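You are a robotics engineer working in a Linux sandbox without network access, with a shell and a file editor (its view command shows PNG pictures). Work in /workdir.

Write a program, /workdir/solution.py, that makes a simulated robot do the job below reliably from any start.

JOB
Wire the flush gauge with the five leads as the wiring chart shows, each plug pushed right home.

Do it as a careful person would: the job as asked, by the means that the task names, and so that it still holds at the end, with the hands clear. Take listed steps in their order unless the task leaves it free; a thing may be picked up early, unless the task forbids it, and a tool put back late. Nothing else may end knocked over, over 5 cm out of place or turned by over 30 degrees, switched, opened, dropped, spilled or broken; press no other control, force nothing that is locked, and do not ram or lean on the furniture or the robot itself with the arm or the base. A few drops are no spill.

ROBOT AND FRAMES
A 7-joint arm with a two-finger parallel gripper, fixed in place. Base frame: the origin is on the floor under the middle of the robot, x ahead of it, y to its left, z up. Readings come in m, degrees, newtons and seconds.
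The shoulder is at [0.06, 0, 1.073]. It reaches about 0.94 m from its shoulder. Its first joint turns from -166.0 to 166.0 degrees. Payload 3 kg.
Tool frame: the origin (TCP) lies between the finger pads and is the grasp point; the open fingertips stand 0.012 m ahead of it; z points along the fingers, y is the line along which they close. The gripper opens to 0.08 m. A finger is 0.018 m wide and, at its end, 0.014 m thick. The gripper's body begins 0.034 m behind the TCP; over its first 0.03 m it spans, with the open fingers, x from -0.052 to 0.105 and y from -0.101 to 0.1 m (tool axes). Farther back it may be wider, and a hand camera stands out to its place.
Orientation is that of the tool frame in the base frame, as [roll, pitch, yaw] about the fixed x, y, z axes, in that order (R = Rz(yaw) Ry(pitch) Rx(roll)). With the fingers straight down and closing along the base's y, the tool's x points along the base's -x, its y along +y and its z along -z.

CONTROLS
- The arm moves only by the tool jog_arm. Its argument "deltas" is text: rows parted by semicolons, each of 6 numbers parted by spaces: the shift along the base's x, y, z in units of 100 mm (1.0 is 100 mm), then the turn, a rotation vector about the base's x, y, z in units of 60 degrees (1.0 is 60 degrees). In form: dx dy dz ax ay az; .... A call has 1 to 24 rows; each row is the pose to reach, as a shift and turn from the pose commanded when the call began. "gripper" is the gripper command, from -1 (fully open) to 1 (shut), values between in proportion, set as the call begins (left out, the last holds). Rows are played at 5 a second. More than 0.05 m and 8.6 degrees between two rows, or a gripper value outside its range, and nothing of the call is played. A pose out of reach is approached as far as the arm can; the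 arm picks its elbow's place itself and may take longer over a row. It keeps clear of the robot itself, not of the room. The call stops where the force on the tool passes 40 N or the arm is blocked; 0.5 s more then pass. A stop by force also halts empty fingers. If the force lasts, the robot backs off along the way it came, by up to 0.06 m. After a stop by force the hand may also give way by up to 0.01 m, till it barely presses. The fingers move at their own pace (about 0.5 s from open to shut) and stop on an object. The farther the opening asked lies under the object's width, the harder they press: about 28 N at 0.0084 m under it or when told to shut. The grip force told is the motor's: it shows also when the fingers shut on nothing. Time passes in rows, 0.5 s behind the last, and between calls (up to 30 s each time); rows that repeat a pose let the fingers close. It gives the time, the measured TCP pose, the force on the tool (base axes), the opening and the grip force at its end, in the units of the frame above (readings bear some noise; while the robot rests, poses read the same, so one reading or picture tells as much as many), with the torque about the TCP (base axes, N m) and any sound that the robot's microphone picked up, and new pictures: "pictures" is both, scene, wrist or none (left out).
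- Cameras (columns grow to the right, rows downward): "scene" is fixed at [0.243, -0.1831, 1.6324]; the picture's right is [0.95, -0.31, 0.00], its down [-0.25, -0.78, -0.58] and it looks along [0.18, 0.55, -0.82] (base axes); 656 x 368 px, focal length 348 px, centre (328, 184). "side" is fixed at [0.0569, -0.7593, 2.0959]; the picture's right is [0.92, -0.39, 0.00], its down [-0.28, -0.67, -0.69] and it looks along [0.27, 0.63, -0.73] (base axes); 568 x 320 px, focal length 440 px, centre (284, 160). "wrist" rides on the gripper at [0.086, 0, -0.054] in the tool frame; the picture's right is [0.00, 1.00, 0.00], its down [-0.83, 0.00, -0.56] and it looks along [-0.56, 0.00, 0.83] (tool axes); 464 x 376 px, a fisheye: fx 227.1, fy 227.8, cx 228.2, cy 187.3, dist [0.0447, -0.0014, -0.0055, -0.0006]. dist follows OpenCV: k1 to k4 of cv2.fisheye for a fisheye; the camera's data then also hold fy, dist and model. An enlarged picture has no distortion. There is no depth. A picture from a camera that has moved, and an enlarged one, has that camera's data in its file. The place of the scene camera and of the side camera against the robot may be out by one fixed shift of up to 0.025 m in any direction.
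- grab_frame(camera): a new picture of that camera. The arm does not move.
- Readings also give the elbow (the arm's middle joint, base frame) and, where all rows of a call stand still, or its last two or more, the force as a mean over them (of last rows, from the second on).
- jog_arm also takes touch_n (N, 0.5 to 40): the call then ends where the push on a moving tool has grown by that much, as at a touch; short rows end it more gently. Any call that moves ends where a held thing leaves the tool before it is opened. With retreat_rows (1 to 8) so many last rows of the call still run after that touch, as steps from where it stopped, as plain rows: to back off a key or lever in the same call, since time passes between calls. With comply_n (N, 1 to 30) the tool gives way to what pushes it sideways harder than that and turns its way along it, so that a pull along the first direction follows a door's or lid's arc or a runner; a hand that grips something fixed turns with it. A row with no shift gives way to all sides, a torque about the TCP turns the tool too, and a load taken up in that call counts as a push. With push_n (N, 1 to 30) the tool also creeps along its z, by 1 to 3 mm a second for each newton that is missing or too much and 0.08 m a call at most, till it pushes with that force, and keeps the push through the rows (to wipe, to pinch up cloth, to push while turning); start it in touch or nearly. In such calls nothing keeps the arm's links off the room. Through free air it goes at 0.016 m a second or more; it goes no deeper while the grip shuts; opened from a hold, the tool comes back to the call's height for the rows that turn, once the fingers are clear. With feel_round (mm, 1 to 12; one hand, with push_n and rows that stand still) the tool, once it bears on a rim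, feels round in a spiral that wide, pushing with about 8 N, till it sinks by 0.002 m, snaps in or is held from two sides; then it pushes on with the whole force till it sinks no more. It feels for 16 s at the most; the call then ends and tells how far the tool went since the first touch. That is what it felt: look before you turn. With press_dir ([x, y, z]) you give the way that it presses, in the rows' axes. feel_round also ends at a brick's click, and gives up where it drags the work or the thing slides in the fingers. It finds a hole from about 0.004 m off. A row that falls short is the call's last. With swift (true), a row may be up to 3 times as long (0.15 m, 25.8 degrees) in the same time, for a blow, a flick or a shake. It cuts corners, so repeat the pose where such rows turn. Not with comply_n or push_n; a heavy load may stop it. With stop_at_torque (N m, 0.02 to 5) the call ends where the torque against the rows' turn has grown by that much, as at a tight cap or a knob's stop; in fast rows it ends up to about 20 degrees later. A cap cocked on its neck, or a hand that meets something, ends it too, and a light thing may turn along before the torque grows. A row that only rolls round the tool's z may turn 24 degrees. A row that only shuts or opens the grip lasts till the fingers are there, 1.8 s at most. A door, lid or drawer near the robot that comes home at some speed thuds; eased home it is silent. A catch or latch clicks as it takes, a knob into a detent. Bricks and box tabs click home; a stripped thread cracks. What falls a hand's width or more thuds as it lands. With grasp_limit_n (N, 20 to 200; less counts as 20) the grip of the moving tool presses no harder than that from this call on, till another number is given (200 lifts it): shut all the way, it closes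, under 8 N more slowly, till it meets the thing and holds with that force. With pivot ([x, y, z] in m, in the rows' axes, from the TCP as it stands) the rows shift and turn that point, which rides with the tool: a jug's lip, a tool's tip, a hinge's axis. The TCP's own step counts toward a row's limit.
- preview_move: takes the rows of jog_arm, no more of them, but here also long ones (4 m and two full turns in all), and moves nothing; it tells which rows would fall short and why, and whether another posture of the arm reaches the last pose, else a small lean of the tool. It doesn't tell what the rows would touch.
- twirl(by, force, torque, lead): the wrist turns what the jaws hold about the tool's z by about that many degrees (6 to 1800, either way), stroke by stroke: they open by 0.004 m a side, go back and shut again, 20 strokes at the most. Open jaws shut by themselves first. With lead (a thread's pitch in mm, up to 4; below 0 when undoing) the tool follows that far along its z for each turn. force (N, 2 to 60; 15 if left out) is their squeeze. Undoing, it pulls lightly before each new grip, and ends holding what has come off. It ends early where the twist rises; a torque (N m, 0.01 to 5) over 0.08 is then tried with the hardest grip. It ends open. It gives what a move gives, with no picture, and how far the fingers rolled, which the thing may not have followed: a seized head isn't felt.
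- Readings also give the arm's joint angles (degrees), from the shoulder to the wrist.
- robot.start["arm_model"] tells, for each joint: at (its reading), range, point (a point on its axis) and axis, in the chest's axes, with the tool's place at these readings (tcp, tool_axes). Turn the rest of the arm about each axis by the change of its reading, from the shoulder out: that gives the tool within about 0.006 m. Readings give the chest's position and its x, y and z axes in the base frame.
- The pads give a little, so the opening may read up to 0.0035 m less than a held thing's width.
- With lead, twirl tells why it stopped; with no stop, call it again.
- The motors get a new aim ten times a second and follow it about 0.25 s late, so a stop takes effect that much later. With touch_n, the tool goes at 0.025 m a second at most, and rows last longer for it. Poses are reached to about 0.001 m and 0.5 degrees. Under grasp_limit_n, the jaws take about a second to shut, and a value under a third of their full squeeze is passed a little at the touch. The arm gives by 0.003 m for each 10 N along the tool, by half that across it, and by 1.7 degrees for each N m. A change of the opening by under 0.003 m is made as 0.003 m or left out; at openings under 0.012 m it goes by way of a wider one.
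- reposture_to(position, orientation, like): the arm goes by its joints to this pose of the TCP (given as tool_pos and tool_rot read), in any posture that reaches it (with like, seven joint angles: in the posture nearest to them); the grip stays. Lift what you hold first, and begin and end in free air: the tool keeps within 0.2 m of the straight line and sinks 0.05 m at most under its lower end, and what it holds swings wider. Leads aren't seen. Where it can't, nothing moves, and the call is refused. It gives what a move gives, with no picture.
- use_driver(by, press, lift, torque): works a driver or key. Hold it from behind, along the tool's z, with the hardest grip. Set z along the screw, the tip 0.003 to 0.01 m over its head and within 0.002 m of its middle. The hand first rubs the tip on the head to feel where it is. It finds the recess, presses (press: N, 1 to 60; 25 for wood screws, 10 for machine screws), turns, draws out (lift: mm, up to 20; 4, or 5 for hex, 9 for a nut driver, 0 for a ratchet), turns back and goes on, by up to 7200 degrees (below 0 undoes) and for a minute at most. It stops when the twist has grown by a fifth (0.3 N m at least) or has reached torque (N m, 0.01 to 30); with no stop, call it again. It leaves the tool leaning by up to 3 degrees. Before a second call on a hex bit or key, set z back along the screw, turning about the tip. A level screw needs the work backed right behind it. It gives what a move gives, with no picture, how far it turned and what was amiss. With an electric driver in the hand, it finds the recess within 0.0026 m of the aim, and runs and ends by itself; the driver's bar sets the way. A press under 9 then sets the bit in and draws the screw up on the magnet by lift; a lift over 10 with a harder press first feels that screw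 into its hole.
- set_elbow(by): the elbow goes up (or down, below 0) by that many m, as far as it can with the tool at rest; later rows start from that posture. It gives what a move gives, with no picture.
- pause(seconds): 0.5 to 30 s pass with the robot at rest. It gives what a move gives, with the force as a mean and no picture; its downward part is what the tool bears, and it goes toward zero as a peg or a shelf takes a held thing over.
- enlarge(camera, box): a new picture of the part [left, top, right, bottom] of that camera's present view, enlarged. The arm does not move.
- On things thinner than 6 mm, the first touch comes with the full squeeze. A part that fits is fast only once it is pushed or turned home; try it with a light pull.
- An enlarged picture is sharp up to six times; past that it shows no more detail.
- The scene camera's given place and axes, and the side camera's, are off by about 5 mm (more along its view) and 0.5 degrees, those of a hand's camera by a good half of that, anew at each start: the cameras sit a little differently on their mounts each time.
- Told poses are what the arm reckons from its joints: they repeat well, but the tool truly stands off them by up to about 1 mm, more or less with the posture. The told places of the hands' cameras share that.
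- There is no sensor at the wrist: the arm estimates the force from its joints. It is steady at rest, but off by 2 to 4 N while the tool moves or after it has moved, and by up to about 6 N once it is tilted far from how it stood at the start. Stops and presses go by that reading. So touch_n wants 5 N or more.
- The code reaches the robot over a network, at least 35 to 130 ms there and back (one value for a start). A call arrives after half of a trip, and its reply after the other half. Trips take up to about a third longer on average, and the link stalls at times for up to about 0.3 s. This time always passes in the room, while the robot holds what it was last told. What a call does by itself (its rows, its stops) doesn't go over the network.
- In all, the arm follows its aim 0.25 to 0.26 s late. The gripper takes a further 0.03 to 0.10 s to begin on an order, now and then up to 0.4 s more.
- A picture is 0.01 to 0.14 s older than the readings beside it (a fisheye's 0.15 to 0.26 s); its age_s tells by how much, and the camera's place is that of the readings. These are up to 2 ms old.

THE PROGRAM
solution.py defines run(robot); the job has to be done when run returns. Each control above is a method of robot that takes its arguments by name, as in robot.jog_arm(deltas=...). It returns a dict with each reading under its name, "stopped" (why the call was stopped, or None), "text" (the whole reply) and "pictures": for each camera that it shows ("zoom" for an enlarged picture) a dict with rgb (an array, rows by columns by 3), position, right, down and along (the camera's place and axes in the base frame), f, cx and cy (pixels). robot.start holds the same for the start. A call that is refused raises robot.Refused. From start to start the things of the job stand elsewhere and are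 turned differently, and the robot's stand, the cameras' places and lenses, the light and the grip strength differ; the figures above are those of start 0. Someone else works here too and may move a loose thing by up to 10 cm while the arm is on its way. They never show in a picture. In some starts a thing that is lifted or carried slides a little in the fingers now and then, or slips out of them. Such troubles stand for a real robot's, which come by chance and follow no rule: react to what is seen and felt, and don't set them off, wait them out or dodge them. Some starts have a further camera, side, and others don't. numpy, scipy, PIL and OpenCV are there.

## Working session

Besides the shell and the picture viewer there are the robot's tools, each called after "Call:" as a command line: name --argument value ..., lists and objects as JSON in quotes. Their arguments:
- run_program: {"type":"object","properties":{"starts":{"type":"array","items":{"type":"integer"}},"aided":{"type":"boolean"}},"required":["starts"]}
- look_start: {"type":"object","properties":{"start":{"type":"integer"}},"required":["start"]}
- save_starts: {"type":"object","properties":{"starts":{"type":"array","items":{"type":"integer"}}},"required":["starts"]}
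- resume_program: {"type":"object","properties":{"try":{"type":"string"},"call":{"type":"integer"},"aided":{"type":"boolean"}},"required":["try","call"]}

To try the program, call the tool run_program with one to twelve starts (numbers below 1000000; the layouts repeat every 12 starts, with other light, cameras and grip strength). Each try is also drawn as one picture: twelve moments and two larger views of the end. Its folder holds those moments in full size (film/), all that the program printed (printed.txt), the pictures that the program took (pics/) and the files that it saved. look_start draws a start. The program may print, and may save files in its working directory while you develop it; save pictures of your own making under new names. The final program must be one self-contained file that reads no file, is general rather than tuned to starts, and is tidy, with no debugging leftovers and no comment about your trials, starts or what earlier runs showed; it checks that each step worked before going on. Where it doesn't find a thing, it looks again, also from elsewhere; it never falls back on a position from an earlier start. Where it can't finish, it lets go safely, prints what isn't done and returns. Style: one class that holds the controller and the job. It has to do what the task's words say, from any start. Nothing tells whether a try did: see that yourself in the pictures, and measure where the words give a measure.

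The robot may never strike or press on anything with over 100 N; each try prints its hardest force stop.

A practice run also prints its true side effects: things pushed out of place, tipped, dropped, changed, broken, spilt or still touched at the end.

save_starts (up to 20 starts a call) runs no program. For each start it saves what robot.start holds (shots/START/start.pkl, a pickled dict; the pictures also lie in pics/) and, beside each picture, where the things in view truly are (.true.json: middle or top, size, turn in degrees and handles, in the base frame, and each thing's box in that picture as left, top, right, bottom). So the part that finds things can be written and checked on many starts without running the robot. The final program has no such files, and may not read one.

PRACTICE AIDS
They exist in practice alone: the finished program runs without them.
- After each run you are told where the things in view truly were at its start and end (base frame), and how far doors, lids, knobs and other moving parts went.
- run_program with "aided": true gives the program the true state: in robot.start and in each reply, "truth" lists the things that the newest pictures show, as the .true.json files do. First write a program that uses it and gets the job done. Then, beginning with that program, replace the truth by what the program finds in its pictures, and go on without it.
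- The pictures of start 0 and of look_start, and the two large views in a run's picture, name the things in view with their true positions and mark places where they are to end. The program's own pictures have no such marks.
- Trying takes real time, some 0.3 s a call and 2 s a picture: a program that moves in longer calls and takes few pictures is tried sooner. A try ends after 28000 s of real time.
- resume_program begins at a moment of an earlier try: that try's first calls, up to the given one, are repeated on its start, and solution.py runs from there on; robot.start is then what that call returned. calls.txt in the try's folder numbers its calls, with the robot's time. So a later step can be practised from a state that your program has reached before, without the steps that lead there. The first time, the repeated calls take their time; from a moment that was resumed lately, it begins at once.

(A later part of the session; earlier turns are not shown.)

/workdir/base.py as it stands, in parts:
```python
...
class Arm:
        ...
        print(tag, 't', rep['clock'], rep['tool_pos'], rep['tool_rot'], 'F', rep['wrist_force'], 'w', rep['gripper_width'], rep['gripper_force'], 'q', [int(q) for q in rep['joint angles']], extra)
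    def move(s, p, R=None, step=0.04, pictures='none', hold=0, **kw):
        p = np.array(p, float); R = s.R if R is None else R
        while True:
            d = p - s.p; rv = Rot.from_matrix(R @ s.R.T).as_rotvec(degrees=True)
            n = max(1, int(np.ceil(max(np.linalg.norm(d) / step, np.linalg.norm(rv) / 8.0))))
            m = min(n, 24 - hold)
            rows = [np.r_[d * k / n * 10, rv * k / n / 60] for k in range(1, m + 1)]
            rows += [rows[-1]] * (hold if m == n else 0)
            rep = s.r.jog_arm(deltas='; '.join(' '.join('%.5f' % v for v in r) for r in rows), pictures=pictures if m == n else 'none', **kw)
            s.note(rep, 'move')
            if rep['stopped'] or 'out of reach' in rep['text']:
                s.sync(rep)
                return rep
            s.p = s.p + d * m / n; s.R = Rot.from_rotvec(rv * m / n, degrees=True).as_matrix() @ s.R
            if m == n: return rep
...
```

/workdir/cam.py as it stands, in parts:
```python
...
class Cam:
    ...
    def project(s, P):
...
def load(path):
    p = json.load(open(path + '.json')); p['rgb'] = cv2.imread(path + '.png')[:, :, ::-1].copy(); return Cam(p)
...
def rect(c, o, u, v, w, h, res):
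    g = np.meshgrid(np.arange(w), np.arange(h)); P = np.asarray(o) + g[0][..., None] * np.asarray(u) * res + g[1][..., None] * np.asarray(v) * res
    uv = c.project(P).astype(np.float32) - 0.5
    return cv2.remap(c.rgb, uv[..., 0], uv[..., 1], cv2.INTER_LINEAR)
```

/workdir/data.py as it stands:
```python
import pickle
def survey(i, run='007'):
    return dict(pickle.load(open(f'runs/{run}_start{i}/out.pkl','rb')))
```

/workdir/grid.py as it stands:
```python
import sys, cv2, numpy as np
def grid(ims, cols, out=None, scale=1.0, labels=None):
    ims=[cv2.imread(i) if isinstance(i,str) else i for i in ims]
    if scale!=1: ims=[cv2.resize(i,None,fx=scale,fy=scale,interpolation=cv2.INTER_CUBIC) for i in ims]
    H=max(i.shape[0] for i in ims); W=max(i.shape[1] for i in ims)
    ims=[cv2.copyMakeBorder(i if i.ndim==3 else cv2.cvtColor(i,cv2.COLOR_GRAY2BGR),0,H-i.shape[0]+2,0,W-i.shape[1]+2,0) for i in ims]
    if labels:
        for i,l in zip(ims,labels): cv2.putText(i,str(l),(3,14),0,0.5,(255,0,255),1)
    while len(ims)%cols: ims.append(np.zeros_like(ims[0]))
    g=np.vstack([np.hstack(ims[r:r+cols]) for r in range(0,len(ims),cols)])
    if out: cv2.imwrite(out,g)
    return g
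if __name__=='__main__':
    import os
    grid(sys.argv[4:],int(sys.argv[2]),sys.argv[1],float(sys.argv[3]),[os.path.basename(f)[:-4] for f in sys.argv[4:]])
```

View /workdir/v/a.png

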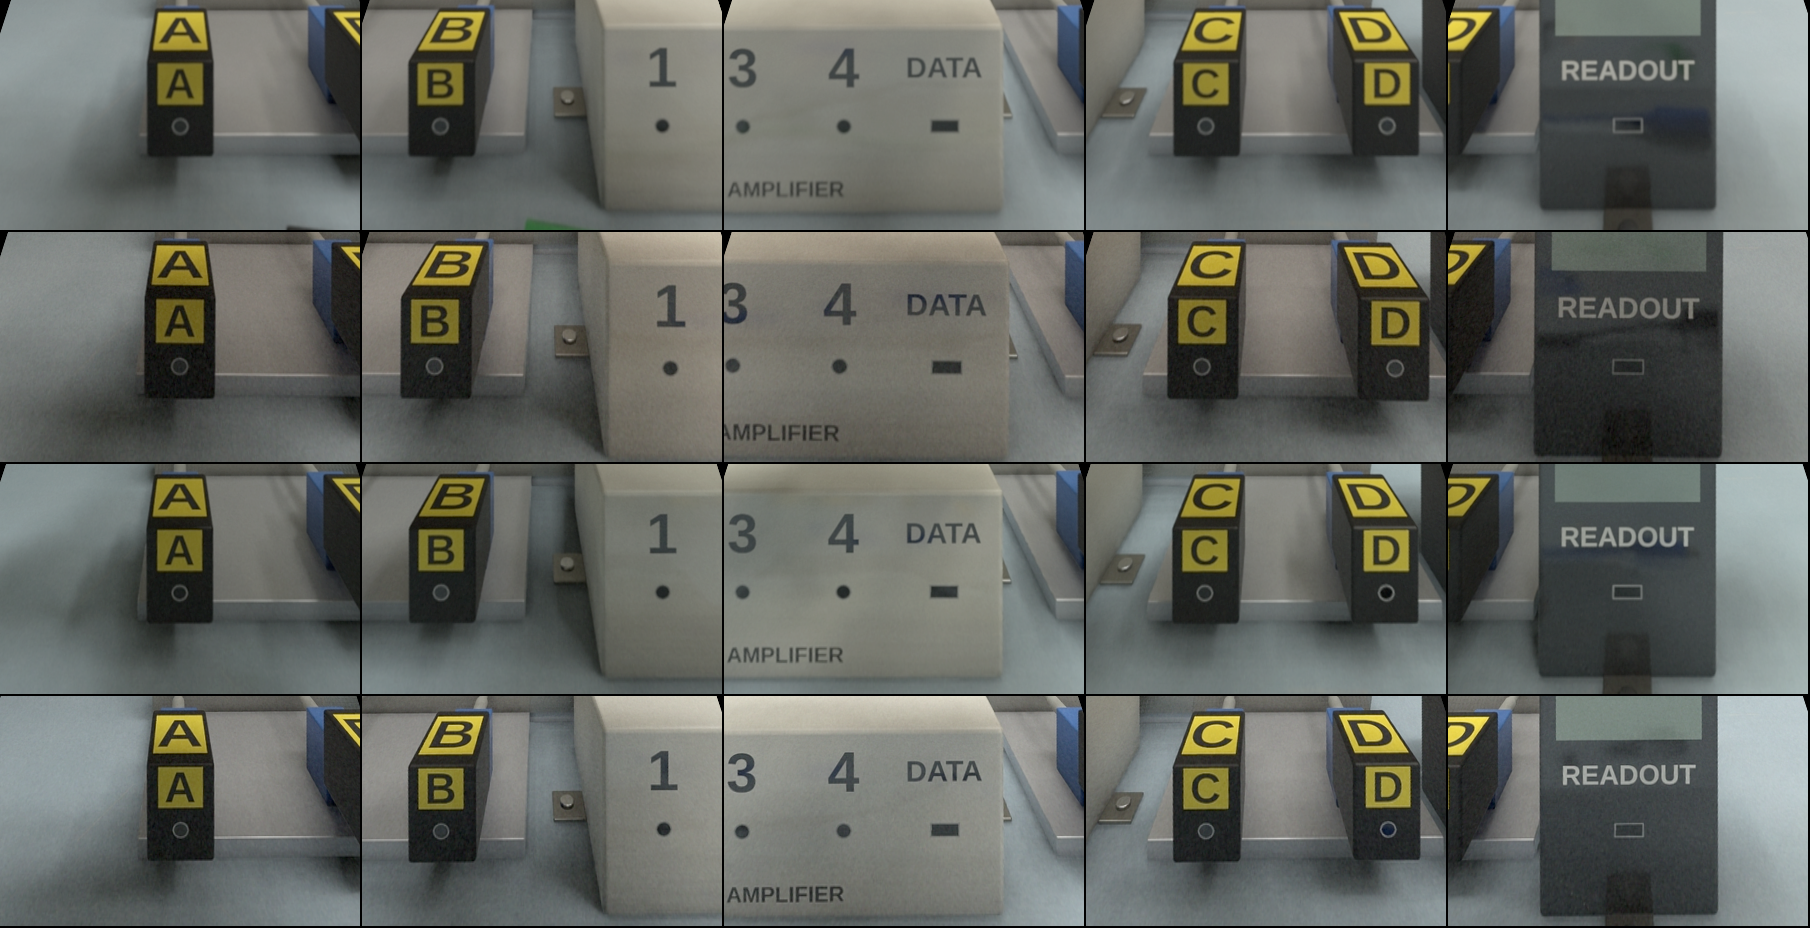

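```bash
cd /workdir; cat > sock.py <<'E'
def template(flat, dark, res):
    n = int(0.011 / res) if flat else int(0.0075 / res); m = int(0.0075 / res)
    k = 4
    u, v = np.meshgrid((np.arange((2 * n + 1) * k) - ((2 * n + 1) * k - 1) / 2) * res / k, (np.arange((2 * m + 1) * k) - ((2 * m + 1) * k - 1) / 2) * res / k)
    d = np.maximum(abs(u) - 0.0067, abs(v) - 0.0029) if flat else np.hypot(u, v) - 0.0033
    t = ((d > 0) & ((d < 0.0008) | (not dark))).astype(np.float32)
    return cv2.GaussianBlur(cv2.resize(t, None, fx=1 / k, fy=1 / k, interpolation=cv2.INTER_AREA), (0, 0), 0.00035 / res)
def find_socket(c, P, flat, dark, reach=0.012, res=0.00025):
    t = template(flat, dark, res); n = int(reach / res)
    w = t.shape[1] + 2 * n; h = t.shape[0] + 2 * n
    u = np.array([0, -1., 0]); v = np.array([0, 0, -1.])
    o = P - u * res * (w - 1) / 2 - v * res * (h - 1) / 2
    uv = c.project([o, o + u * w * res + v * h * res, o + u * w * res, o + v * h * res])
    if uv.min() < 0 or uv.max() > c.rgb.shape[0]: return None, 0
    g = rect(c, o, u, v, w, h, res).astype(np.float32).mean(2)
    s = cv2.matchTemplate(g, t, cv2.TM_CCOEFF_NORMED)
    i, j = np.unravel_index(s[1:-1, 1:-1].argmax(), s[1:-1, 1:-1].shape); i += 1; j += 1
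    f = lambda a, b, c: 0.5 * (a - c) / (a - 2 * b + c)
    return P + u * res * (j + f(*s[i, j - 1:j + 2]) - n) + v * res * (i + f(*s[i - 1:i + 2, j]) - n), s[i, j]
LAY = {'A': (0.32, 0, 1), 'B': (0.21, 0, 1), '1': (0.1, 0, 0), '2': (0.05, 0, 0), '3': (0, 0, 0), '4': (-0.05, 0, 0), 'DATA': (-0.1, 1, 0), 'C': (-0.21, 0, 1), 'D': (-0.3, 0, 1), 'R': (-0.4, 1, 1)}
def pad(c):
    g = cv2.GaussianBlur(c.rgb.astype(np.float32).max(2), (0, 0), 0.7)
    return g
E
cat > ba.py <<'E'
from cam import *
from data import survey
from scipy.optimize import least_squares
from scipy.spatial.transform import Rotation as Rot
exec(open('sock.py').read())
np.set_printoptions(precision=2,suppress=True,linewidth=200)
AN=np.array([[0,1,0],[-0.82696,0,-0.56227],[-0.56227,0,0.82696]]); CP=np.array([0.086,0,-0.054])
res={}
for i,x,y in ((0,0.555,0.393),(3,0.655,0.24),(5,0.605,0.335),(7,0.555,0.24),(8,0.555,0.338),(11,0.655,0.293)):
    s=survey(i,'008'); obs=[]; sc={}
    for k in s:
        if k[:2] in('st','ba') and k[-1]!='p':
            c=Cam(s[k]['pictures']['zoom'])
            for n,(dy,fl,dk) in LAY.items():
                Q,q=find_socket(c,np.array([x,y+dy,0.788]),fl,dk)
                if Q is not None:
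                    sc.setdefault(n,[]).append(q)
                    if q>0.6: obs.append((k,c,n,c.project(Q)))
    names=list(LAY)
    def f(v,rot=True):
        r=[]
        for k,c,n,uv in obs:
            R=c.A.T@AN; c2=Cam.__new__(Cam); c2.__dict__.update(c.__dict__)
            c2.o=c.o+R@v[:3]; c2.A=AN@Rot.from_rotvec(v[3:6]*rot).as_matrix().T@R.T
            r.append(c2.project(v[6+3*names.index(n):][:3])-uv)
        return np.r_[np.concatenate(r),v[3:6]*30]
    v0=np.r_[np.zeros(6),np.array([[x,y+LAY[n][0],0.788] for n in names]).ravel()]
    o=least_squares(f,v0,x_scale=0.001,loss='soft_l1')
    P=o.x[6:].reshape(-1,3)
    print(i,'off',o.x[:3]*1000,'rot',np.degrees(o.x[3:6]),'rms',o.fun.std().round(2),len(obs),'minscore',np.array([min(sc[n]) for n in names]))
    print('    x',P[:,0]*1000,'\n    y',(P[:,1]-P[4,1])*1000,P[4,1].round(4),'\n    z',P[:,2]*1000)
    res[i]=o.x
pickle.dump(res,open('ba.pkl','wb'))
E
python3 ba.py
python3 - <<'E'
from cam import *
from grid import grid
from data import survey
ims=[]
for i in (0,3,7):
    s=survey(i,'008')
    for k in ('pad-1','pad-0.25','pad0.5'): ims.append(s[k]['pictures']['zoom']['rgb'][:,:,::-1].copy())
grid(ims,5,'v/a.png',0.7)
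E
```

```text
0 off [ 0.81 -2.99  3.66] rot [-0.04 -0.    0.05] rms 0.23 37 minscore [0.84 0.87 0.97 0.95 0.96 0.97 0.98 0.91 0.91 0.85]
    x [552.98 553.19 553.83 553.76 553.82 553.92 553.83 554.48 553.5  620.51] 
    y [ 319.93  210.26  100.16   50.01    0.    -50.    -99.96 -209.98 -299.91 -399.6 ] 0.3902 
    z [785.11 785.08 784.55 784.57 784.51 784.48 784.65 784.08 785.03 724.05]
3 off [0.09 0.4  7.49] rot [ 0.34  0.05 -0.24] rms 0.24 31 minscore [0.9  0.89 0.98 0.98 0.96 0.96 0.98 0.91 0.91 0.91]
    x [594.87 656.15 656.09 655.92 655.89 655.74 655.87 656.01 655.92 635.28] 
    y [ 320.05  210.12  100.09   49.91    0.    -50.09 -100.12 -210.17 -300.3  -400.16] 0.2401 
    z [843.02 785.31 785.22 785.38 785.33 785.4  785.42 785.27 785.34 804.83]
5 off [ 4.42 -1.63 -2.64] rot [-0.16 -0.29 -0.23] rms 0.17 37 minscore [0.82 0.83 0.98 0.97 0.98 0.97 0.98 0.82 0.84 0.85]
    x [604.36 603.66 604.68 604.65 604.66 604.63 604.38 604.31 604.31 631.59] 
    y [ 319.83  209.94  100.13   50.06    0.    -50.06  -99.96 -209.88 -299.81 -399.11] 0.3396 
    z [784.49 785.07 784.1  784.14 784.11 784.16 784.48 784.47 784.54 760.34]
7 off [-0.64 -0.67  1.58] rot [0.08 0.04 0.06] rms 0.17 37 minscore [0.9  0.9  0.98 0.97 0.97 0.98 0.99 0.95 0.95 0.93]
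    x [554.2  555.19 554.7  554.77 554.77 554.7  554.59 554.78 554.28 548.38] 
    y [ 319.96  210.04   99.92   50.05    0.    -50.03  -99.98 -209.85 -299.76 -399.88] 0.2394 
    z [785.75 785.07 785.6  785.47 785.52 785.68 785.78 785.38 785.79 791.64]
8 off [-0.53 -0.69 -5.22] rot [0.11 0.32 0.06] rms 0.19 37 minscore [0.87 0.85 0.99 0.97 0.97 0.97 0.97 0.85 0.87 0.81]
    x [555.14 555.25 554.89 554.94 554.87 554.82 555.13 555.33 554.75 803.52] 
    y [ 320.02  210.     99.91   49.96    0.    -49.92  -99.9  -209.85 -299.85 -397.75] 0.3399 
    z [784.47 784.43 784.6  784.59 784.65 784.74 784.39 784.39 785.01 550.15]
11 off [ 1.72 -1.26 -2.09] rot [-0.04  0.25  0.5 ] rms 0.18 36 minscore [0.82 0.8  0.98 0.93 0.95 0.97 0.99 0.85 0.9  0.85]
    x [655.17 655.18 655.33 655.49 655.24 655.15 655.27 655.2  654.88 546.3 ] 
    y [ 320.07  210.1   100.18   50.07    0.    -49.98  -99.96 -210.01 -300.05 -398.27] 0.2907 
    z [785.87 785.77 785.82 785.88 785.97 785.98 785.61 785.62 785.95 886.21]
```

View /workdir/v/a.png

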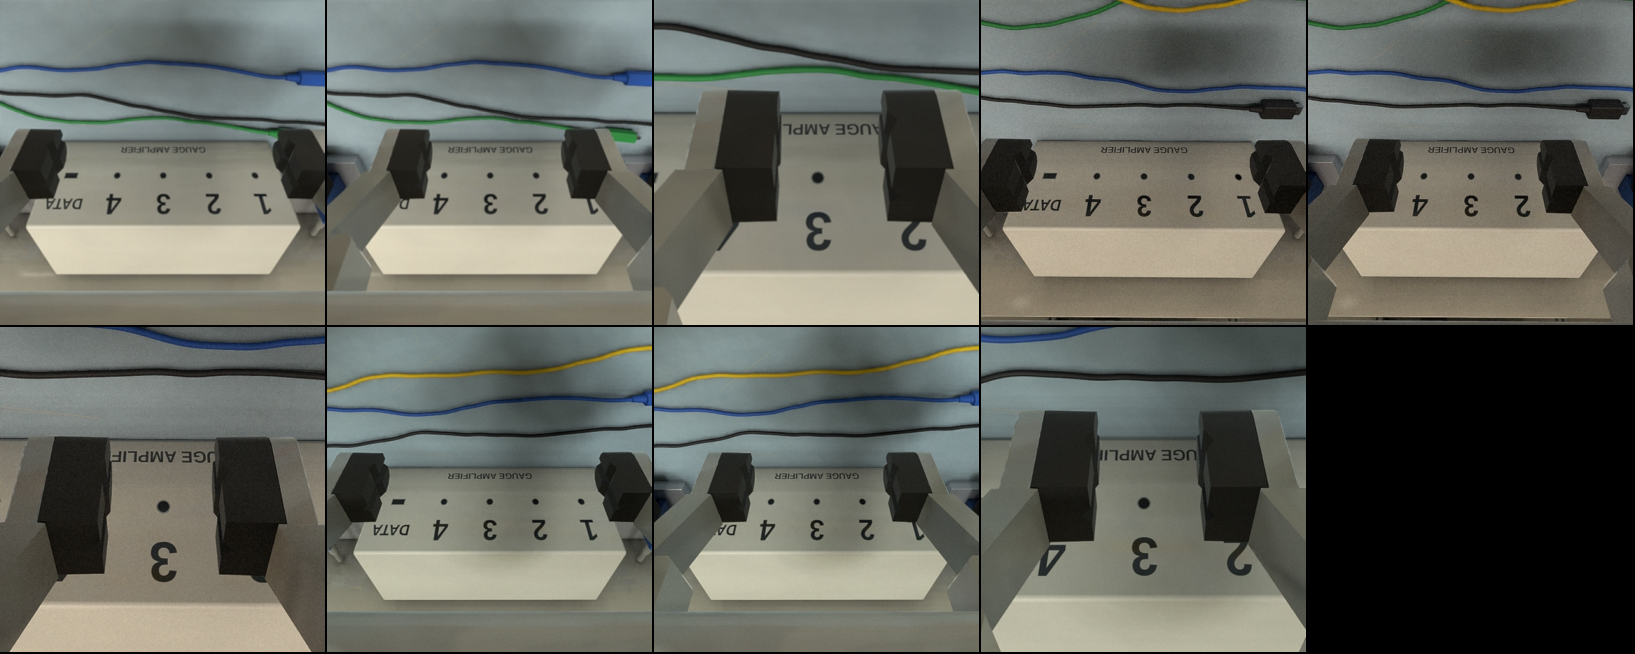

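```bash
mkdir -p /workdir/src && cd /workdir && cat > src/00_head.py <<'E'
"""Wires the flush gauge as its wiring chart shows."""
import itertools
from types import SimpleNamespace

import cv2
import numpy as np
from scipy import ndimage
from scipy.optimize import least_squares, linear_sum_assignment
from scipy.spatial.transform import Rotation

UP = np.array([0.0, 0.0, 1.0])

# The hand camera's nominal place and axes (right, down, along) in the tool frame.
CAMERA_PLACE = np.array([0.086, 0.0, -0.054])
CAMERA_AXES = np.array([[0.0, 1.0, 0.0], [-0.82696, 0.0, -0.56227], [-0.56227, 0.0, 0.82696]])

# The gauge: each socket's distance to the left of the amplifier's middle, and its kind.
BENCH_GUESS = 0.74
SOCKET_HEIGHT = 0.045
SOCKETS = [(0.32, 'probe'), (0.21, 'probe'), (0.10, 'channel'), (0.05, 'channel'), (0.0, 'channel'),
           (-0.05, 'channel'), (-0.10, 'DATA'), (-0.21, 'probe'), (-0.30, 'probe'), (-0.40, 'READOUT')]

# Colours as log(R/G), log(B/G) against the bench.
CHROMA = {'red': (1.1, -0.15), 'yellow': (0.29, -1.55), 'green': (-0.7, -0.6), 'blue': (-0.38, 0.52)}


class Trouble(Exception):
    """A step did not work."""


def unit(v):
    return v / np.linalg.norm(v, axis=-1, keepdims=True)


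def ahead(heading):
    """The level direction of a heading in degrees."""
    return np.array([np.cos(np.radians(heading)), np.sin(np.radians(heading)), 0.0])


def wrap(angle):
    return (angle + 180.0) % 360.0 - 180.0


def attitude(heading, lean, roll=0.0):
    """Tool axes with the fingers down, leaning along the heading, and the camera behind them."""
    turn = Rotation.from_euler('ZXY', [heading, roll, -lean], degrees=True)
    return turn.as_matrix() @ np.diag([-1.0, 1.0, -1.0])


def project(view, points):
    """Pixel indices (column, row) of points in a view."""
    q = (np.asarray(points) - view.origin) @ view.axes.T
    if view.dist is None:
        scale = 1.0 / np.maximum(q[..., 2], 1e-6)
    else:
        radius = np.hypot(q[..., 0], q[..., 1]) + 1e-12
        angle = np.minimum(np.arctan2(radius, q[..., 2]), 1.5)
        scale = angle * np.polyval(np.r_[view.dist[::-1], 1.0], angle ** 2) / radius
    return q[..., :2] * scale[..., None] * view.focal + view.centre


def sample(image, pixels):
    """Image values at sub-pixel places; NaN outside the image."""
    flat = pixels.astype(np.float32).reshape(pixels.shape[0], -1, 2)
    values = cv2.remap(image, flat, None, cv2.INTER_LINEAR, borderValue=(np.nan,) * 4)
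    return values.reshape(pixels.shape[:-1] + image.shape[2:])


def plane_grid(centre, right, down, half_width, half_height, step):
    """A raster of points on a plane, rows by columns by 3."""
    columns, rows = (np.arange(-round(h / step), round(h / step) + 1) * step for h in (half_width, half_height))
    return centre + columns[None, :, None] * right + rows[:, None, None] * down


def rectify(view, grid):
    return sample(view.rgb, project(view, grid))


def chroma(rgb, reference):
    """Log colour ratios and log brightness against a reference colour."""
    ratio = np.log((rgb + 4.0) / (reference + 4.0))
    return ratio[..., ::2] - ratio[..., 1:2], ratio.max(-1)


def disc(size):
    return cv2.getStructuringElement(cv2.MORPH_ELLIPSE, (size, size))


def morph(mask, operation, size):
    return cv2.morphologyEx(mask.astype(np.uint8), operation, disc(size)) > 0


def blobs(mask, least):
    """The connected parts of a mask that have at least so many pixels, largest first."""
    count, labels, stats, _ = cv2.connectedComponentsWithStats(mask.astype(np.uint8))
    order = sorted(range(1, count), key=lambda k: -stats[k, cv2.CC_STAT_AREA])
    return [labels == k for k in order if stats[k, cv2.CC_STAT_AREA] >= least]

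E
cat > src/10_motion.py <<'E'

class GaugeWirer:
    """The controller and the job."""

    def __init__(self, robot):
        self.robot = robot
        self.camera_shift = np.zeros(3)
        self.camera_turn = np.zeros(3)
        self.bench = BENCH_GUESS
        self.origin = self.facing = None
        self.sockets = {}
        self.heading = None
        self.note(robot.start)

    # ---------------------------------------------------------------- moving

    def note(self, reply):
        """Takes over the readings of a reply."""
        self.reply = reply
        self.position = np.array(reply['tool_pos'], float)
        self.axes = Rotation.from_euler('xyz', reply['tool_rot'], degrees=True).as_matrix()
        turn = Rotation.from_matrix(self.axes @ np.diag([-1.0, 1.0, -1.0]))
        heading, self.roll, pitch = turn.as_euler('ZXY', degrees=True)
        self.heading = heading if self.heading is None else self.heading + wrap(heading - self.heading)
        self.lean = -pitch
        self.width = reply['gripper_width']
        return reply

    def rows(self, poses):
        """Poses (position, heading, lean, roll) as rows from the present pose."""
        rows = []
        for position, *angles in poses:
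            turn = Rotation.from_matrix(attitude(*angles) @ self.axes.T).as_rotvec(degrees=True)
            rows.append(' '.join('%.5f' % v for v in np.r_[(position - self.position) * 10.0, turn / 60.0]))
        return '; '.join(rows)

    @staticmethod
    def between(start, end, step):
        """Evenly spaced poses from behind start up to end."""
        turn = np.array(end[1:]) - start[1:]
        count = int(max(np.linalg.norm(end[0] - start[0]) / step, np.linalg.norm(turn) / 7.5)) + 1
        return [(start[0] + (end[0] - start[0]) * k / count, *(start[1:] + turn * k / count))
                for k in range(1, count + 1)]

    def pose(self):
        return self.position, self.heading, self.lean, self.roll

    def move(self, position, heading=None, lean=None, roll=None, step=0.035, **options):
        """Goes straight to a pose; tells whether it got there without being stopped."""
        angles = [old if new is None else new for old, new in zip(self.pose()[1:], (heading, lean, roll))]
        goal = (np.asarray(position, float), *angles)
        while True:
            poses = self.between(self.pose(), goal, step)
            last = len(poses) <= 20
            poses = poses + poses[-1:] if last else poses[:20]
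            reply = self.note(self.robot.jog_arm(deltas=self.rows(poses), pictures='none', **options))
            if reply['stopped'] or 'out of reach' in reply['text']:
                return False
            if last:
                return True

    def shift(self, *shifts, **options):
        """Plays shifts from the commanded pose, with no turn."""
        rows = '; '.join('%.5f %.5f %.5f 0 0 0' % tuple(np.asarray(s) * 10.0) for s in shifts)
        return self.note(self.robot.jog_arm(deltas=rows, pictures='none', **options))

    def grip(self, opening):
        """Sets the fingers' opening; 0 shuts them with the full squeeze."""
        return self.shift(*[np.zeros(3)] * 3, gripper=1.0 - opening / 0.04)

    # ---------------------------------------------------------------- looking

    def calibrated(self, view, shift, turn):
        """A view with the camera's mounting error taken out."""
        axes = CAMERA_AXES @ Rotation.from_rotvec(turn).as_matrix().T @ view.tool_axes.T
        origin = view.tool_position + view.tool_axes @ (CAMERA_PLACE + shift)
        return SimpleNamespace(**{**vars(view), 'origin': origin, 'axes': axes})

    def as_view(self, picture):
        u, _, vt = np.linalg.svd(np.array([picture['right'], picture['down'], picture['along']], float))
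        tool_axes = (u @ vt).T @ CAMERA_AXES
        fisheye = picture.get('model') == 'fisheye'
        view = SimpleNamespace(
            rgb=picture['rgb'].astype(np.float32), tool_axes=tool_axes,
            tool_position=np.array(picture['position'], float) - tool_axes @ CAMERA_PLACE,
            focal=np.array([picture['f'], picture['fy'] if fisheye else picture['f']]),
            centre=np.array([picture['cx'], picture['cy']]) - 0.5,
            dist=np.array(picture['dist'], float) if fisheye else None)
        return self.calibrated(view, self.camera_shift, self.camera_turn)

    def look(self):
        """A whole picture from the hand camera."""
        return self.as_view(self.robot.grab_frame(camera='wrist')['pictures']['wrist'])

    def zoom(self, point, radius):
        """An enlarged picture of what lies within a radius of a point."""
        picture = self.robot.start['pictures']['wrist']
        view = self.as_view(picture)
        view.tool_position, view.tool_axes = self.position, self.axes
        view = self.calibrated(view, self.camera_shift, self.camera_turn)
        half = max(38.0, view.focal[0] * np.arctan2(radius, np.linalg.norm(point - view.origin)))
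        size = np.array(picture['rgb'].shape[1::-1])
        middle = np.clip(project(view, point), half, size - half)
        box = [int(round(v)) for v in np.r_[middle - half, middle + half]]
        return self.as_view(self.robot.enlarge(camera='wrist', box=box)['pictures']['zoom'])

    def viewpoint(self, point, distance, heading, lean):
        """The pose from which the hand camera looks straight at a point."""
        axes = attitude(heading, lean)
        return point - axes @ (CAMERA_AXES[2] * distance + CAMERA_PLACE), heading, lean, 0.0

E
cat > src/20_gauge.py <<'E'
    # ---------------------------------------------------------------- the gauge

    def place(self, depth, left, height):
        """The point at a depth behind the sockets' faces, left of the middle and over the bench."""
        point = self.origin + depth * ahead(self.facing) + left * ahead(self.facing + 90.0)
        return np.array([point[0], point[1], self.bench + height])

    def find_gauge(self):
        """Finds the gauge roughly, by the yellow labels on top of its probes."""
        lefts = np.array([left for left, kind in SOCKETS if kind == 'probe'])
        for x, y in ((0.42, 0.3), (0.42, 0.0), (0.4, 0.55), (0.3, 0.3), (0.55, 0.2), (0.42, -0.3)):
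            self.move([x, y, self.bench + 0.36], 0.0, 0.0, 0.0)
            view = self.look()
            centre = np.array([x + 0.2, y, self.bench + 0.08])
            grid = plane_grid(centre, ahead(-90.0), ahead(180.0), 0.7, 0.3, 0.002)
            tint, brightness = chroma(rectify(view, grid), np.median(view.rgb[60:240, 80:-80], (0, 1)))
            yellow = (tint[..., 1] < -0.7) & (abs(tint[..., 0] - 0.25) < 0.35) & (brightness > -0.6)
            labels = [grid[blob].mean(0) for blob in blobs(morph(morph(yellow, cv2.MORPH_CLOSE, 7), cv2.MORPH_OPEN, 9), 60)
                      if (brightness[morph(blob, cv2.MORPH_DILATE, 7) & ~blob] < -0.6).mean() > 0.25]
            for four in itertools.combinations(sorted(labels[:8], key=lambda p: -p[1]), 4):
                (left, middle), misfit = np.polyfit(lefts, np.array(four)[:, :2], 1, full=True)[:2]
                if misfit.sum() < 0.02 ** 2 and abs(np.linalg.norm(left) - 1.0) < 0.1:
                    self.facing = np.degrees(np.arctan2(-left[0], left[1]))
                    self.origin = np.r_[middle, 0.0] - 0.02 * ahead(self.facing)
                    return
        raise Trouble('the gauge was not found')

    def face_grid(self, centre, half_width, half_height, step):
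        return plane_grid(centre, ahead(self.facing - 90.0), -UP, half_width, half_height, step)

    def find_socket(self, view, guess, kind, reach):
        """Where a socket's middle shows on the plane of the faces, or None."""
        step, flat = 0.00025, kind in ('DATA', 'READOUT')
        half_width, half_height = 0.011 if flat else 0.0075, 0.0075
        x, y, _ = np.moveaxis(plane_grid(np.zeros(3), *np.eye(3)[:2], half_width, half_height, step), -1, 0)
        outside = np.maximum(abs(x) - 0.0067, abs(y) - 0.0029) if flat else np.hypot(x, y) - 0.0033
        template = np.clip(outside / step + 0.5, 0.0, 1.0)
        if kind in ('probe', 'READOUT'):
            template -= np.clip((outside - 0.0008) / step + 0.5, 0.0, 1.0)
        template = cv2.GaussianBlur(template.astype(np.float32), (0, 0), 1.3)
        grey = rectify(view, self.face_grid(guess, half_width + reach, half_height + reach, step)).mean(2)
        if np.isnan(grey).any():
            return None
        score = cv2.matchTemplate(grey, template, cv2.TM_CCOEFF_NORMED)
        row, column = np.array(np.unravel_index(score[1:-1, 1:-1].argmax(), np.array(score.shape) - 2)) + 1
        if score[row, column] < 0.62:
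            return None
        down, right = (index - (len(line) - 1) / 2 + 0.5 * (line[index - 1] - line[index + 1])
                       / (line[index - 1] - 2.0 * line[index] + line[index + 1] - 1e-9)
                       for index, line in ((row, score[:, column]), (column, score[row])))
        return guess + step * (right * ahead(self.facing - 90.0) - down * UP)

    def survey_gauge(self):
        """Fits the gauge's pose and the hand camera's mounting error to the sockets seen from several sides."""
        sights, views = [], []
        for left, distance, turn, lean in ((0.265, 0.23, 0, 15), (0.0, 0.22, -35, 20), (0.0, 0.17, 0, 28),
                                           (0.0, 0.25, 0, 0), (0.0, 0.22, 35, 20), (-0.255, 0.23, 0, 15),
                                           (-0.35, 0.23, 0, 15)):
            target = self.place(0.0, left, SOCKET_HEIGHT)
            self.move(*self.viewpoint(target, distance, self.facing + turn, lean))
            view = self.zoom(target, 0.55 * distance)
            views.append(view)
            for offset, kind in SOCKETS:
                found = self.find_socket(view, self.place(0.0, offset, SOCKET_HEIGHT), kind, 0.017)
                if found is not None:
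                    sights.append((view, offset, project(view, found)))

        def misfit(v):
            left = ahead(v[3] * 57.3 + 90.0)
            errors = [project(self.calibrated(view, v[4:7], v[7:10]), v[:3] + offset * left) - pixel
                      for view, offset, pixel in sights]
            return np.r_[np.ravel(errors), v[4:10] * 30.0]

        if len(sights) < 12:
            raise Trouble('too few sockets were seen')
        guess = np.r_[self.place(0.0, 0.0, SOCKET_HEIGHT), self.facing / 57.3, self.camera_shift, self.camera_turn]
        fit = least_squares(misfit, guess, x_scale=0.001, loss='soft_l1')
        if np.percentile(abs(fit.fun), 80) > 1.5:
            raise Trouble('the sockets do not fit the gauge')
        self.origin, self.facing, self.bench = fit.x[:3], fit.x[3] * 57.3, fit.x[2] - SOCKET_HEIGHT
        self.camera_shift, self.camera_turn = fit.x[4:7], fit.x[7:10]
        return [self.calibrated(view, self.camera_shift, self.camera_turn) for view in views]

E
cat > dev_rec.py <<'E'

import pickle as _pickle, time as _time
class _Rec:
    """dev only: records every reply"""
    def __init__(s, robot):
        s._r = robot; s.start = robot.start; s.Refused = robot.Refused; s.calls = []
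    def __getattr__(s, name):
        f = getattr(s._r, name)
        def call(**kw):
            try: rep = f(**kw)
            except s._r.Refused as e:
                s.calls.append((name, kw, str(e))); print('REFUSED', name, e); raise
            s.calls.append((name, kw, _pack(rep))); return rep
        return call
    def save(s):
        _pickle.dump((_pack(s.start), s.calls), open('rec.pkl', 'wb'))
def _pack(rep):
    rep = dict(rep)
    rep['pictures'] = {k: {**p, 'rgb': cv2.imencode('.png', p['rgb'])[1].tobytes()} for k, p in (rep.get('pictures') or {}).items()}
    return rep
def _brief(rep):
    extra = [l for l in rep['text'].split('\n') if l.split(':')[0] not in ('clock','tool_pos','tool_rot','wrist_force','torque','gripper_width','gripper_force','joint angles','elbow','chest position','chest axes') and not l.startswith('joints allow')]
    return 't %s %s %s F %s w %s %s q %s %s' % (rep['clock'], rep['tool_pos'], rep['tool_rot'], rep['wrist_force'], rep['gripper_width'], rep['gripper_force'], [int(q) for q in rep['joint angles']], extra)
np.set_printoptions(precision=4, suppress=True, linewidth=200)
E
cat > exp.py <<'E'

def run(robot):
    robot = _Rec(robot)
    try:
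        w = GaugeWirer(robot); w.find_gauge(); print(w.origin, w.facing); w.survey_gauge()
        print('STATE', repr(dict(origin=w.origin.tolist(), facing=float(w.facing), bench=float(w.bench), camera_shift=w.camera_shift.tolist(), camera_turn=w.camera_turn.tolist())))
        for c, h in (([0.423, 0.066, 0.746], -108), ([0.448, 0.538, 0.747], 87)):
            c = np.array(c)
            for hh, lean, d in ((h + (90 if h < 0 else -90), -34, 0.14), (h + (90 if h < 0 else -90), 15, 0.13), (h + 150, 10, 0.13)):
                pose = w.viewpoint(c, d, hh, lean)
                if lean < 0: pose = w.viewpoint(c, 0.17, hh, lean)
                w.move(pose[0] + [0, 0, 0.06], *pose[1:])
                print(w.move(*pose), _brief(w.reply)); w.zoom(c, 0.035)
                w.move(pose[0] + [0, 0, 0.06], *pose[1:])
        w.move([0.40, 0.3, 0.95], 0, 0, 0)
        r = robot.preview_move(deltas=w.rows([(np.array([0.3, 0.1, 0.85]), -45, 10, 0), (np.array([0.246, 0.052, 0.80]), -92, 20, 0), (np.array([0.246, 0.052, 0.755]), -92, 20, 0)])); print(r)
        r = robot.preview_move(deltas=w.rows([(np.array([0.3, 0.1, 0.85]), 0, 10, 0), (np.array([0.246, 0.052, 0.80]), 0, 30, 0), (np.array([0.246, 0.052, 0.755]), 0, 30, 0)])); print(r)
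        r = robot.preview_move(deltas=w.rows([(np.array([0.4, 0.3, 0.85]), 0, 10, 0)])); print(r)
    finally:
        robot.save()
E
cat src/*.py dev_rec.py exp.py > solution.py
```

```text
(no output)
```

Call:
run_program --starts '[0]' --aided true

```text
start 0: the program ran to its end; ended at 63 s after 46 calls; force stops 1, the hardest at 40 N; side effects: none; picture: runs/009_start0/film.png
truly, at the start (base frame, m): red lead middle [0.256, 0.347, 0.743]; red plug middle [0.265, 0.643, 0.747], turned -2.0 degrees; red plug middle [0.246, 0.052, 0.747], turned 178.0 degrees; yellow lead middle [0.323, 0.425, 0.743]; yellow plug middle [0.321, 0.721, 0.747], turned 1.0 degrees; yellow plug middle [0.327, 0.13, 0.747], turned -180.0 degrees; green lead middle [0.491, 0.25, 0.743]; green plug middle [0.536, 0.54, 0.747], turned -9.0 degrees; green plug middle [0.451, -0.038, 0.747], turned -179.0 degrees; blue lead middle [0.459, 0.246, 0.743]; blue plug middle [0.448, 0.538, 0.747], turned -3.0 degrees; blue plug middle [0.512, -0.042, 0.747], turned -176.0 degrees; black lead middle [0.489, 0.352, 0.743]; black plug middle [0.53, 0.645, 0.746], turned -7.0 degrees; black plug middle [0.423, 0.066, 0.746], turned 162.0 degrees
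truly, at the end (base frame, m): red lead middle [0.256, 0.347, 0.743]; red plug middle [0.265, 0.643, 0.747], turned -2.0 degrees; red plug middle [0.246, 0.052, 0.747], turned 178.0 degrees; yellow lead middle [0.323, 0.425, 0.743]; yellow plug middle [0.321, 0.721, 0.747], turned 1.0 degrees; yellow plug middle [0.327, 0.13, 0.747], turned -180.0 degrees; green lead middle [0.491, 0.25, 0.743]; green plug middle [0.536, 0.54, 0.747], turned -9.0 degrees; green plug middle [0.451, -0.038, 0.747], turned -179.0 degrees; blue lead middle [0.459, 0.246, 0.743]; blue plug middle [0.448, 0.538, 0.747], turned -3.0 degrees; blue plug middle [0.512, -0.042, 0.747], turned -176.0 degrees; black lead middle [0.489, 0.352, 0.743]; black plug middle [0.53, 0.645, 0.746], turned -7.0 degrees; black plug middle [0.423, 0.066, 0.746], turned 162.0 degrees
0.055], 'yaw': 162.0, 'tilt': 90, 'foot_top_z': [0.74, 0.753]}], 'pictures': {}}
{'stopped': None, 'text': 'every row is in reach', 'every row is in reach': '', 'truth': [{'name': 'red lead', 'centre': [0.256, 0.347, 0.743], 'corners': [[0.247, 0.078, 0.747], [0.247, 0.078, 0.747], [0.264, 0.617, 0.747], [0.264, 0.617, 0.747]], 'top_z': 0.747}, {'name': 'red plug', 'centre': [0.265, 0.643, 0.747], 'size': [0.015, 0.015, 0.056], 'yaw': -2.0, 'tilt': 90, 'foot_top_z': [0.739, 0.755]}, {'name': 'red plug', 'centre': [0.246, 0.052, 0.747], 'size': [0.015, 0.015, 0.056], 'yaw': 178.0, 'tilt': 90, 'foot_top_z': [0.739, 0.755]}, {'name': 'yellow lead', 'centre': [0.323, 0.425, 0.743], 'corners': [[0.321, 0.696, 0.747], [0.327, 0.156, 0.747], [0.327, 0.156, 0.747], [0.321, 0.696, 0.747]], 'top_z': 0.747}, {'name': 'yellow plug', 'centre': [0.321, 0.721, 0.747], 'size': [0.015, 0.015, 0.056], 'yaw': 1.0, 'tilt': 90, 'foot_top_z': [0.739,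 0.755]}, {'name': 'yellow plug', 'centre': [0.327, 0.13, 0.747], 'size': [0.015, 0.015, 0.056], 'yaw': -180.0, 'tilt': 90, 'foot_top_z': [0.739, 0.755]}, {'name': 'green lead', 'centre': [0.491, 0.25, 0.743], 'corners': [[0.45, -0.012, 0.747], [0.45, -0.012, 0.747], [0.532, 0.514, 0.747], [0.532, 0.514, 0.747]], 'top_z': 0.747}, {'name': 'green plug', 'centre': [0.536, 0.54, 0.747], 'size': [0.015, 0.015, 0.056], 'yaw': -9.0, 'tilt': 90, 'foot_top_z': [0.739, 0.755]}, {'name': 'green plug', 'centre': [0.451, -0.038, 0.747], 'size': [0.015, 0.015, 0.056], 'yaw': -179.0, 'tilt': 90, 'foot_top_z': [0.74, 0.755]}, {'name': 'blue lead', 'centre': [0.459, 0.246, 0.743], 'corners': [[0.446, 0.512, 0.747], [0.51, -0.017, 0.747], [0.51, -0.017, 0.747], [0.446, 0.512, 0.747]], 'top_z': 0.747}, {'name': 'blue plug', 'centre': [0.448, 0.538, 0.747], 'size': [0.015, 0.015, 0.056], 'yaw': -3.0, 'tilt': 90, 'foot_top_z': [0.739, 0.755]}, {'name': 'blue plug', 'centre': [0.512, -0.042, 0.747], 'size': [0.015, 0.015, 0.056], 'yaw': -176.0, 'tilt': 90, 'foot_top_z': [0.739, 0.755]}, {'name': 'black lead', 'centre': [0.489, 0.352, 0.743], 'corners': [[0.431, 0.09, 0.746], [0.431, 0.09, 0.746], [0.527, 0.62, 0.746], [0.527, 0.62, 0.746]], 'top_z': 0.746}, {'name': 'black plug', 'centre': [0.53, 0.645, 0.746], 'size': [0.019, 0.013, 0.055], 'yaw': -7.0, 'tilt': 90, 'foot_top_z': [0.74, 0.753]}, {'name': 'black plug', 'centre': [0.423, 0.066, 0.746], 'size': [0.019, 0.013, 0.055], 'yaw': 162.0, 'tilt': 90, 'foot_top_z': [0.74, 0.753]}], 'pictures': {}}
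```

```bash
cd /workdir; cut -c1-420 runs/009_start0/printed.txt; cd runs/009_start0/pics; python3 /workdir/grid.py /workdir/v/a.png 3 1.0 $(ls *zoom.png | tail -6)
```

```text
[0.5548 0.3916 0.    ] -0.23293025563081352
STATE {'origin': [0.5535024710747882, 0.38855202456190313, 0.7809393281904956], 'facing': 0.06088230943853875, 'bench': 0.7359393281904956, 'camera_shift': [0.0037067182168778355, -0.006253849352031167, 0.008391581883543114], 'camera_turn': [-0.005711625343521814, -0.008777496791385304, -0.002653121502070894]}
True t 21.7 [0.4608, 0.0532, 0.8226] [179.8, -33.9, 162.2] F [-1.5, -1.0, 0.7] w 0.0799 0.0 q [34, 23, -31, 131, 25, 64, 1] []
True t 26.4 [0.4225, 0.067, 0.8015] [180.0, 15.1, 162.1] F [0.7, 0.6, 0.6] w 0.0799 0.0 q [27, 14, -26, 152, -99, -1, 118] []
True t 32.6 [0.4249, 0.0684, 0.8012] [179.8, 10.0, -138.0] F [0.0, 0.4, 1.3] w 0.0799 0.1 q [40, 12, -18, 156, 73, 7, -92] []
False t 38.8 [0.4885, 0.5352, 0.8266] [-179.6, -34.0, 176.9] F [-0.6, 0.0, -0.3] w 0.0799 0.0 q [45, 58, -1, 64, 25, 83, 38] ['stops so far: 1, the hardest at 40 N', 'stopped in row 3: the force on the tool passed its limit at 40 N (the readings are from after the stop); the commanded pose is now the measured one']
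True t 43.4 [0.4473, 0.5375, 0.8022] [180.0, 15.1, 177.0] F [0.1, 1.9, 0.1] w 0.0799 0.1 q [73, 41, -18, 106, -3, 26, 66] ['stops so far: 1, the hardest at 40 N']
True t 53.8 [0.4465, 0.5352, 0.8016] [180.0, 10.0, 57.0] F [0.7, 0.8, 0.3] w 0.0799 0.1 q [23, 53, 38, 88, -36, 61, -163] ['stops so far: 1, the hardest at 40 N']
{'stopped': None, 'text': "would fall short: row 1, 2, 3 (row 1: the arm would meet the robot's body; short by 0.028 m and 5.0 degrees; no clear posture reaches the last pose from here; it does with the tool turned by [1.0, 14.0, -5.0] degrees about the base axes)", 'would fall short': "row 1, 2, 3 (row 1: the arm would meet the robot's body; short by 0.028 m and 5.0 degrees; no clear posture reaches the last pose fr
{'stopped': None, 'text': "would fall short: row 1, 2, 3 (row 1: the arm would meet the robot's body; short by 0.04 m and 2.0 degrees; no clear posture reaches the last pose from here)", 'would fall short': "row 1, 2, 3 (row 1: the arm would meet the robot's body; short by 0.04 m and 2.0 degrees; no clear posture reaches the last pose from here)", 'truth': [{'name': 'red lead', 'centre': [0.256, 0.347, 0.743], 'corne
{'stopped': None, 'text': 'every row is in reach', 'every row is in reach': '', 'truth': [{'name': 'red lead', 'centre': [0.256, 0.347, 0.743], 'corners': [[0.247, 0.078, 0.747], [0.247, 0.078, 0.747], [0.264, 0.617, 0.747], [0.264, 0.617, 0.747]], 'top_z': 0.747}, {'name': 'red plug', 'centre': [0.265, 0.643, 0.747], 'size': [0.015, 0.015, 0.056], 'yaw': -2.0, 'tilt': 90, 'foot_top_z': [0.739, 0.755]}, {'name': 'red
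```

View /workdir/v/a.png

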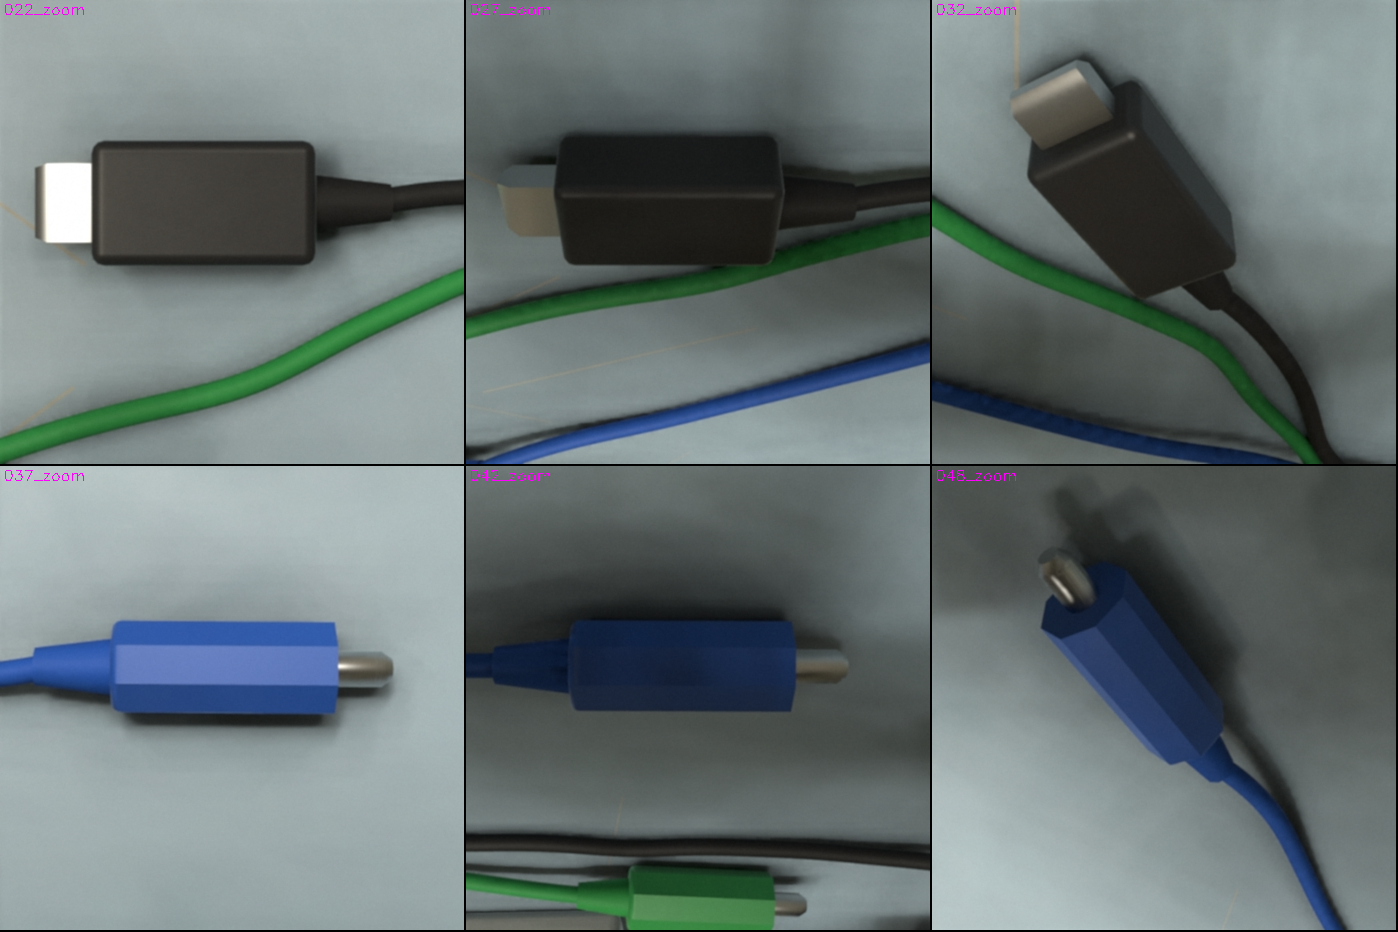

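```bash
cd /workdir; cat > replay.py <<'E'
import pickle, glob, cv2, numpy as np, types
def src():
    m = types.ModuleType('sol'); exec(''.join(open(f).read() for f in sorted(glob.glob('/workdir/src/*.py'))), m.__dict__); return m
def unpack(rep):
    if isinstance(rep, str): return rep
    rep = dict(rep); rep['pictures'] = {k: {**p, 'rgb': cv2.imdecode(np.frombuffer(p['rgb'], np.uint8), 1)} for k, p in rep['pictures'].items()}
    return rep
class Done(Exception): pass
class Replay:
    class Refused(Exception): pass
    def __init__(s, run):
        start, s.calls = pickle.load(open(f'/workdir/runs/{run}/rec.pkl', 'rb')); s.start = unpack(start); s.i = 0
    def rep(s, i): return unpack(s.calls[i][2])
    def __getattr__(s, name):
        def call(**kw):
            if s.i >= len(s.calls) or s.calls[s.i][0] != name: raise Done(f'{s.i} {name}')
            r = s.rep(s.i); s.i += 1
            if isinstance(r, str): raise s.Refused(r)
            return r
        return call
np.set_printoptions(precision=4, suppress=True, linewidth=200)
E
python3 - <<'E'
from replay import *
m=src(); r=Replay('009_start0'); w=m.GaugeWirer(r); w.find_gauge()
ls=m.least_squares
def spy(*a,**k):
    f=ls(*a,**k); print(f.fun[:-6].reshape(-1,2).round(1).T); return f
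m.least_squares=spy
V=w.survey_gauge()
for i in range(r.i):
    n,kw,rep=r.calls[i]
    if n=='enlarge':
        p=rep['pictures']['zoom']; v=w.as_view(unpack(rep)['pictures']['zoom']); print(kw,p['age_s'],p['f'],p['cx'],p['cy'],v.tool_position-r.calls[i-1][2]['tool_pos'])
E
```

```text
[[ 0.2 -0.1 -0.2 -0.2 -0.3 -0.5  0.5  0.3 -0.1 -0.   0.3  0.5  0.8  0.8 -0.3 -0.2 -0.3 -1.  -0.4 -0.3  0.4  0.3]
 [ 0.2  0.3  1.8  1.   0.3 -0.2 -0.7 -0.5 -0.2 -0.1 -0.3 -0.3 -0.3 -0.2 -0.5 -0.1  0.2  0.4  0.  -0.1  0.3  0.2]]
{'camera': 'wrist', 'box': [114, 74, 342, 302]} 0.241 392.8 232.3 230.1 [-0.0008  0.0004  0.0003]
{'camera': 'wrist', 'box': [114, 72, 343, 301]} 0.228 390.5 231.1 233.7 [-0.0006  0.0006  0.0001]
{'camera': 'wrist', 'box': [112, 73, 341, 302]} 0.253 390.8 235.9 231.4 [-0.0003  0.0001  0.0005]
{'camera': 'wrist', 'box': [115, 71, 343, 299]} 0.229 391.9 229.8 237.3 [-0.0006  0.0002 -0.0002]
{'camera': 'wrist', 'box': [114, 74, 342, 302]} 0.247 392.8 232.3 230.1 [-0.0007  0.0001 -0.0001]
{'camera': 'wrist', 'box': [113, 73, 341, 301]} 0.237 393.2 234.7 232.5 [-0.0008  0.0002 -0.    ]
{'camera': 'wrist', 'box': [113, 72, 341, 301]} 0.244 391.8 234.7 233.7 [-0.0006 -0.     -0.0002]
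```

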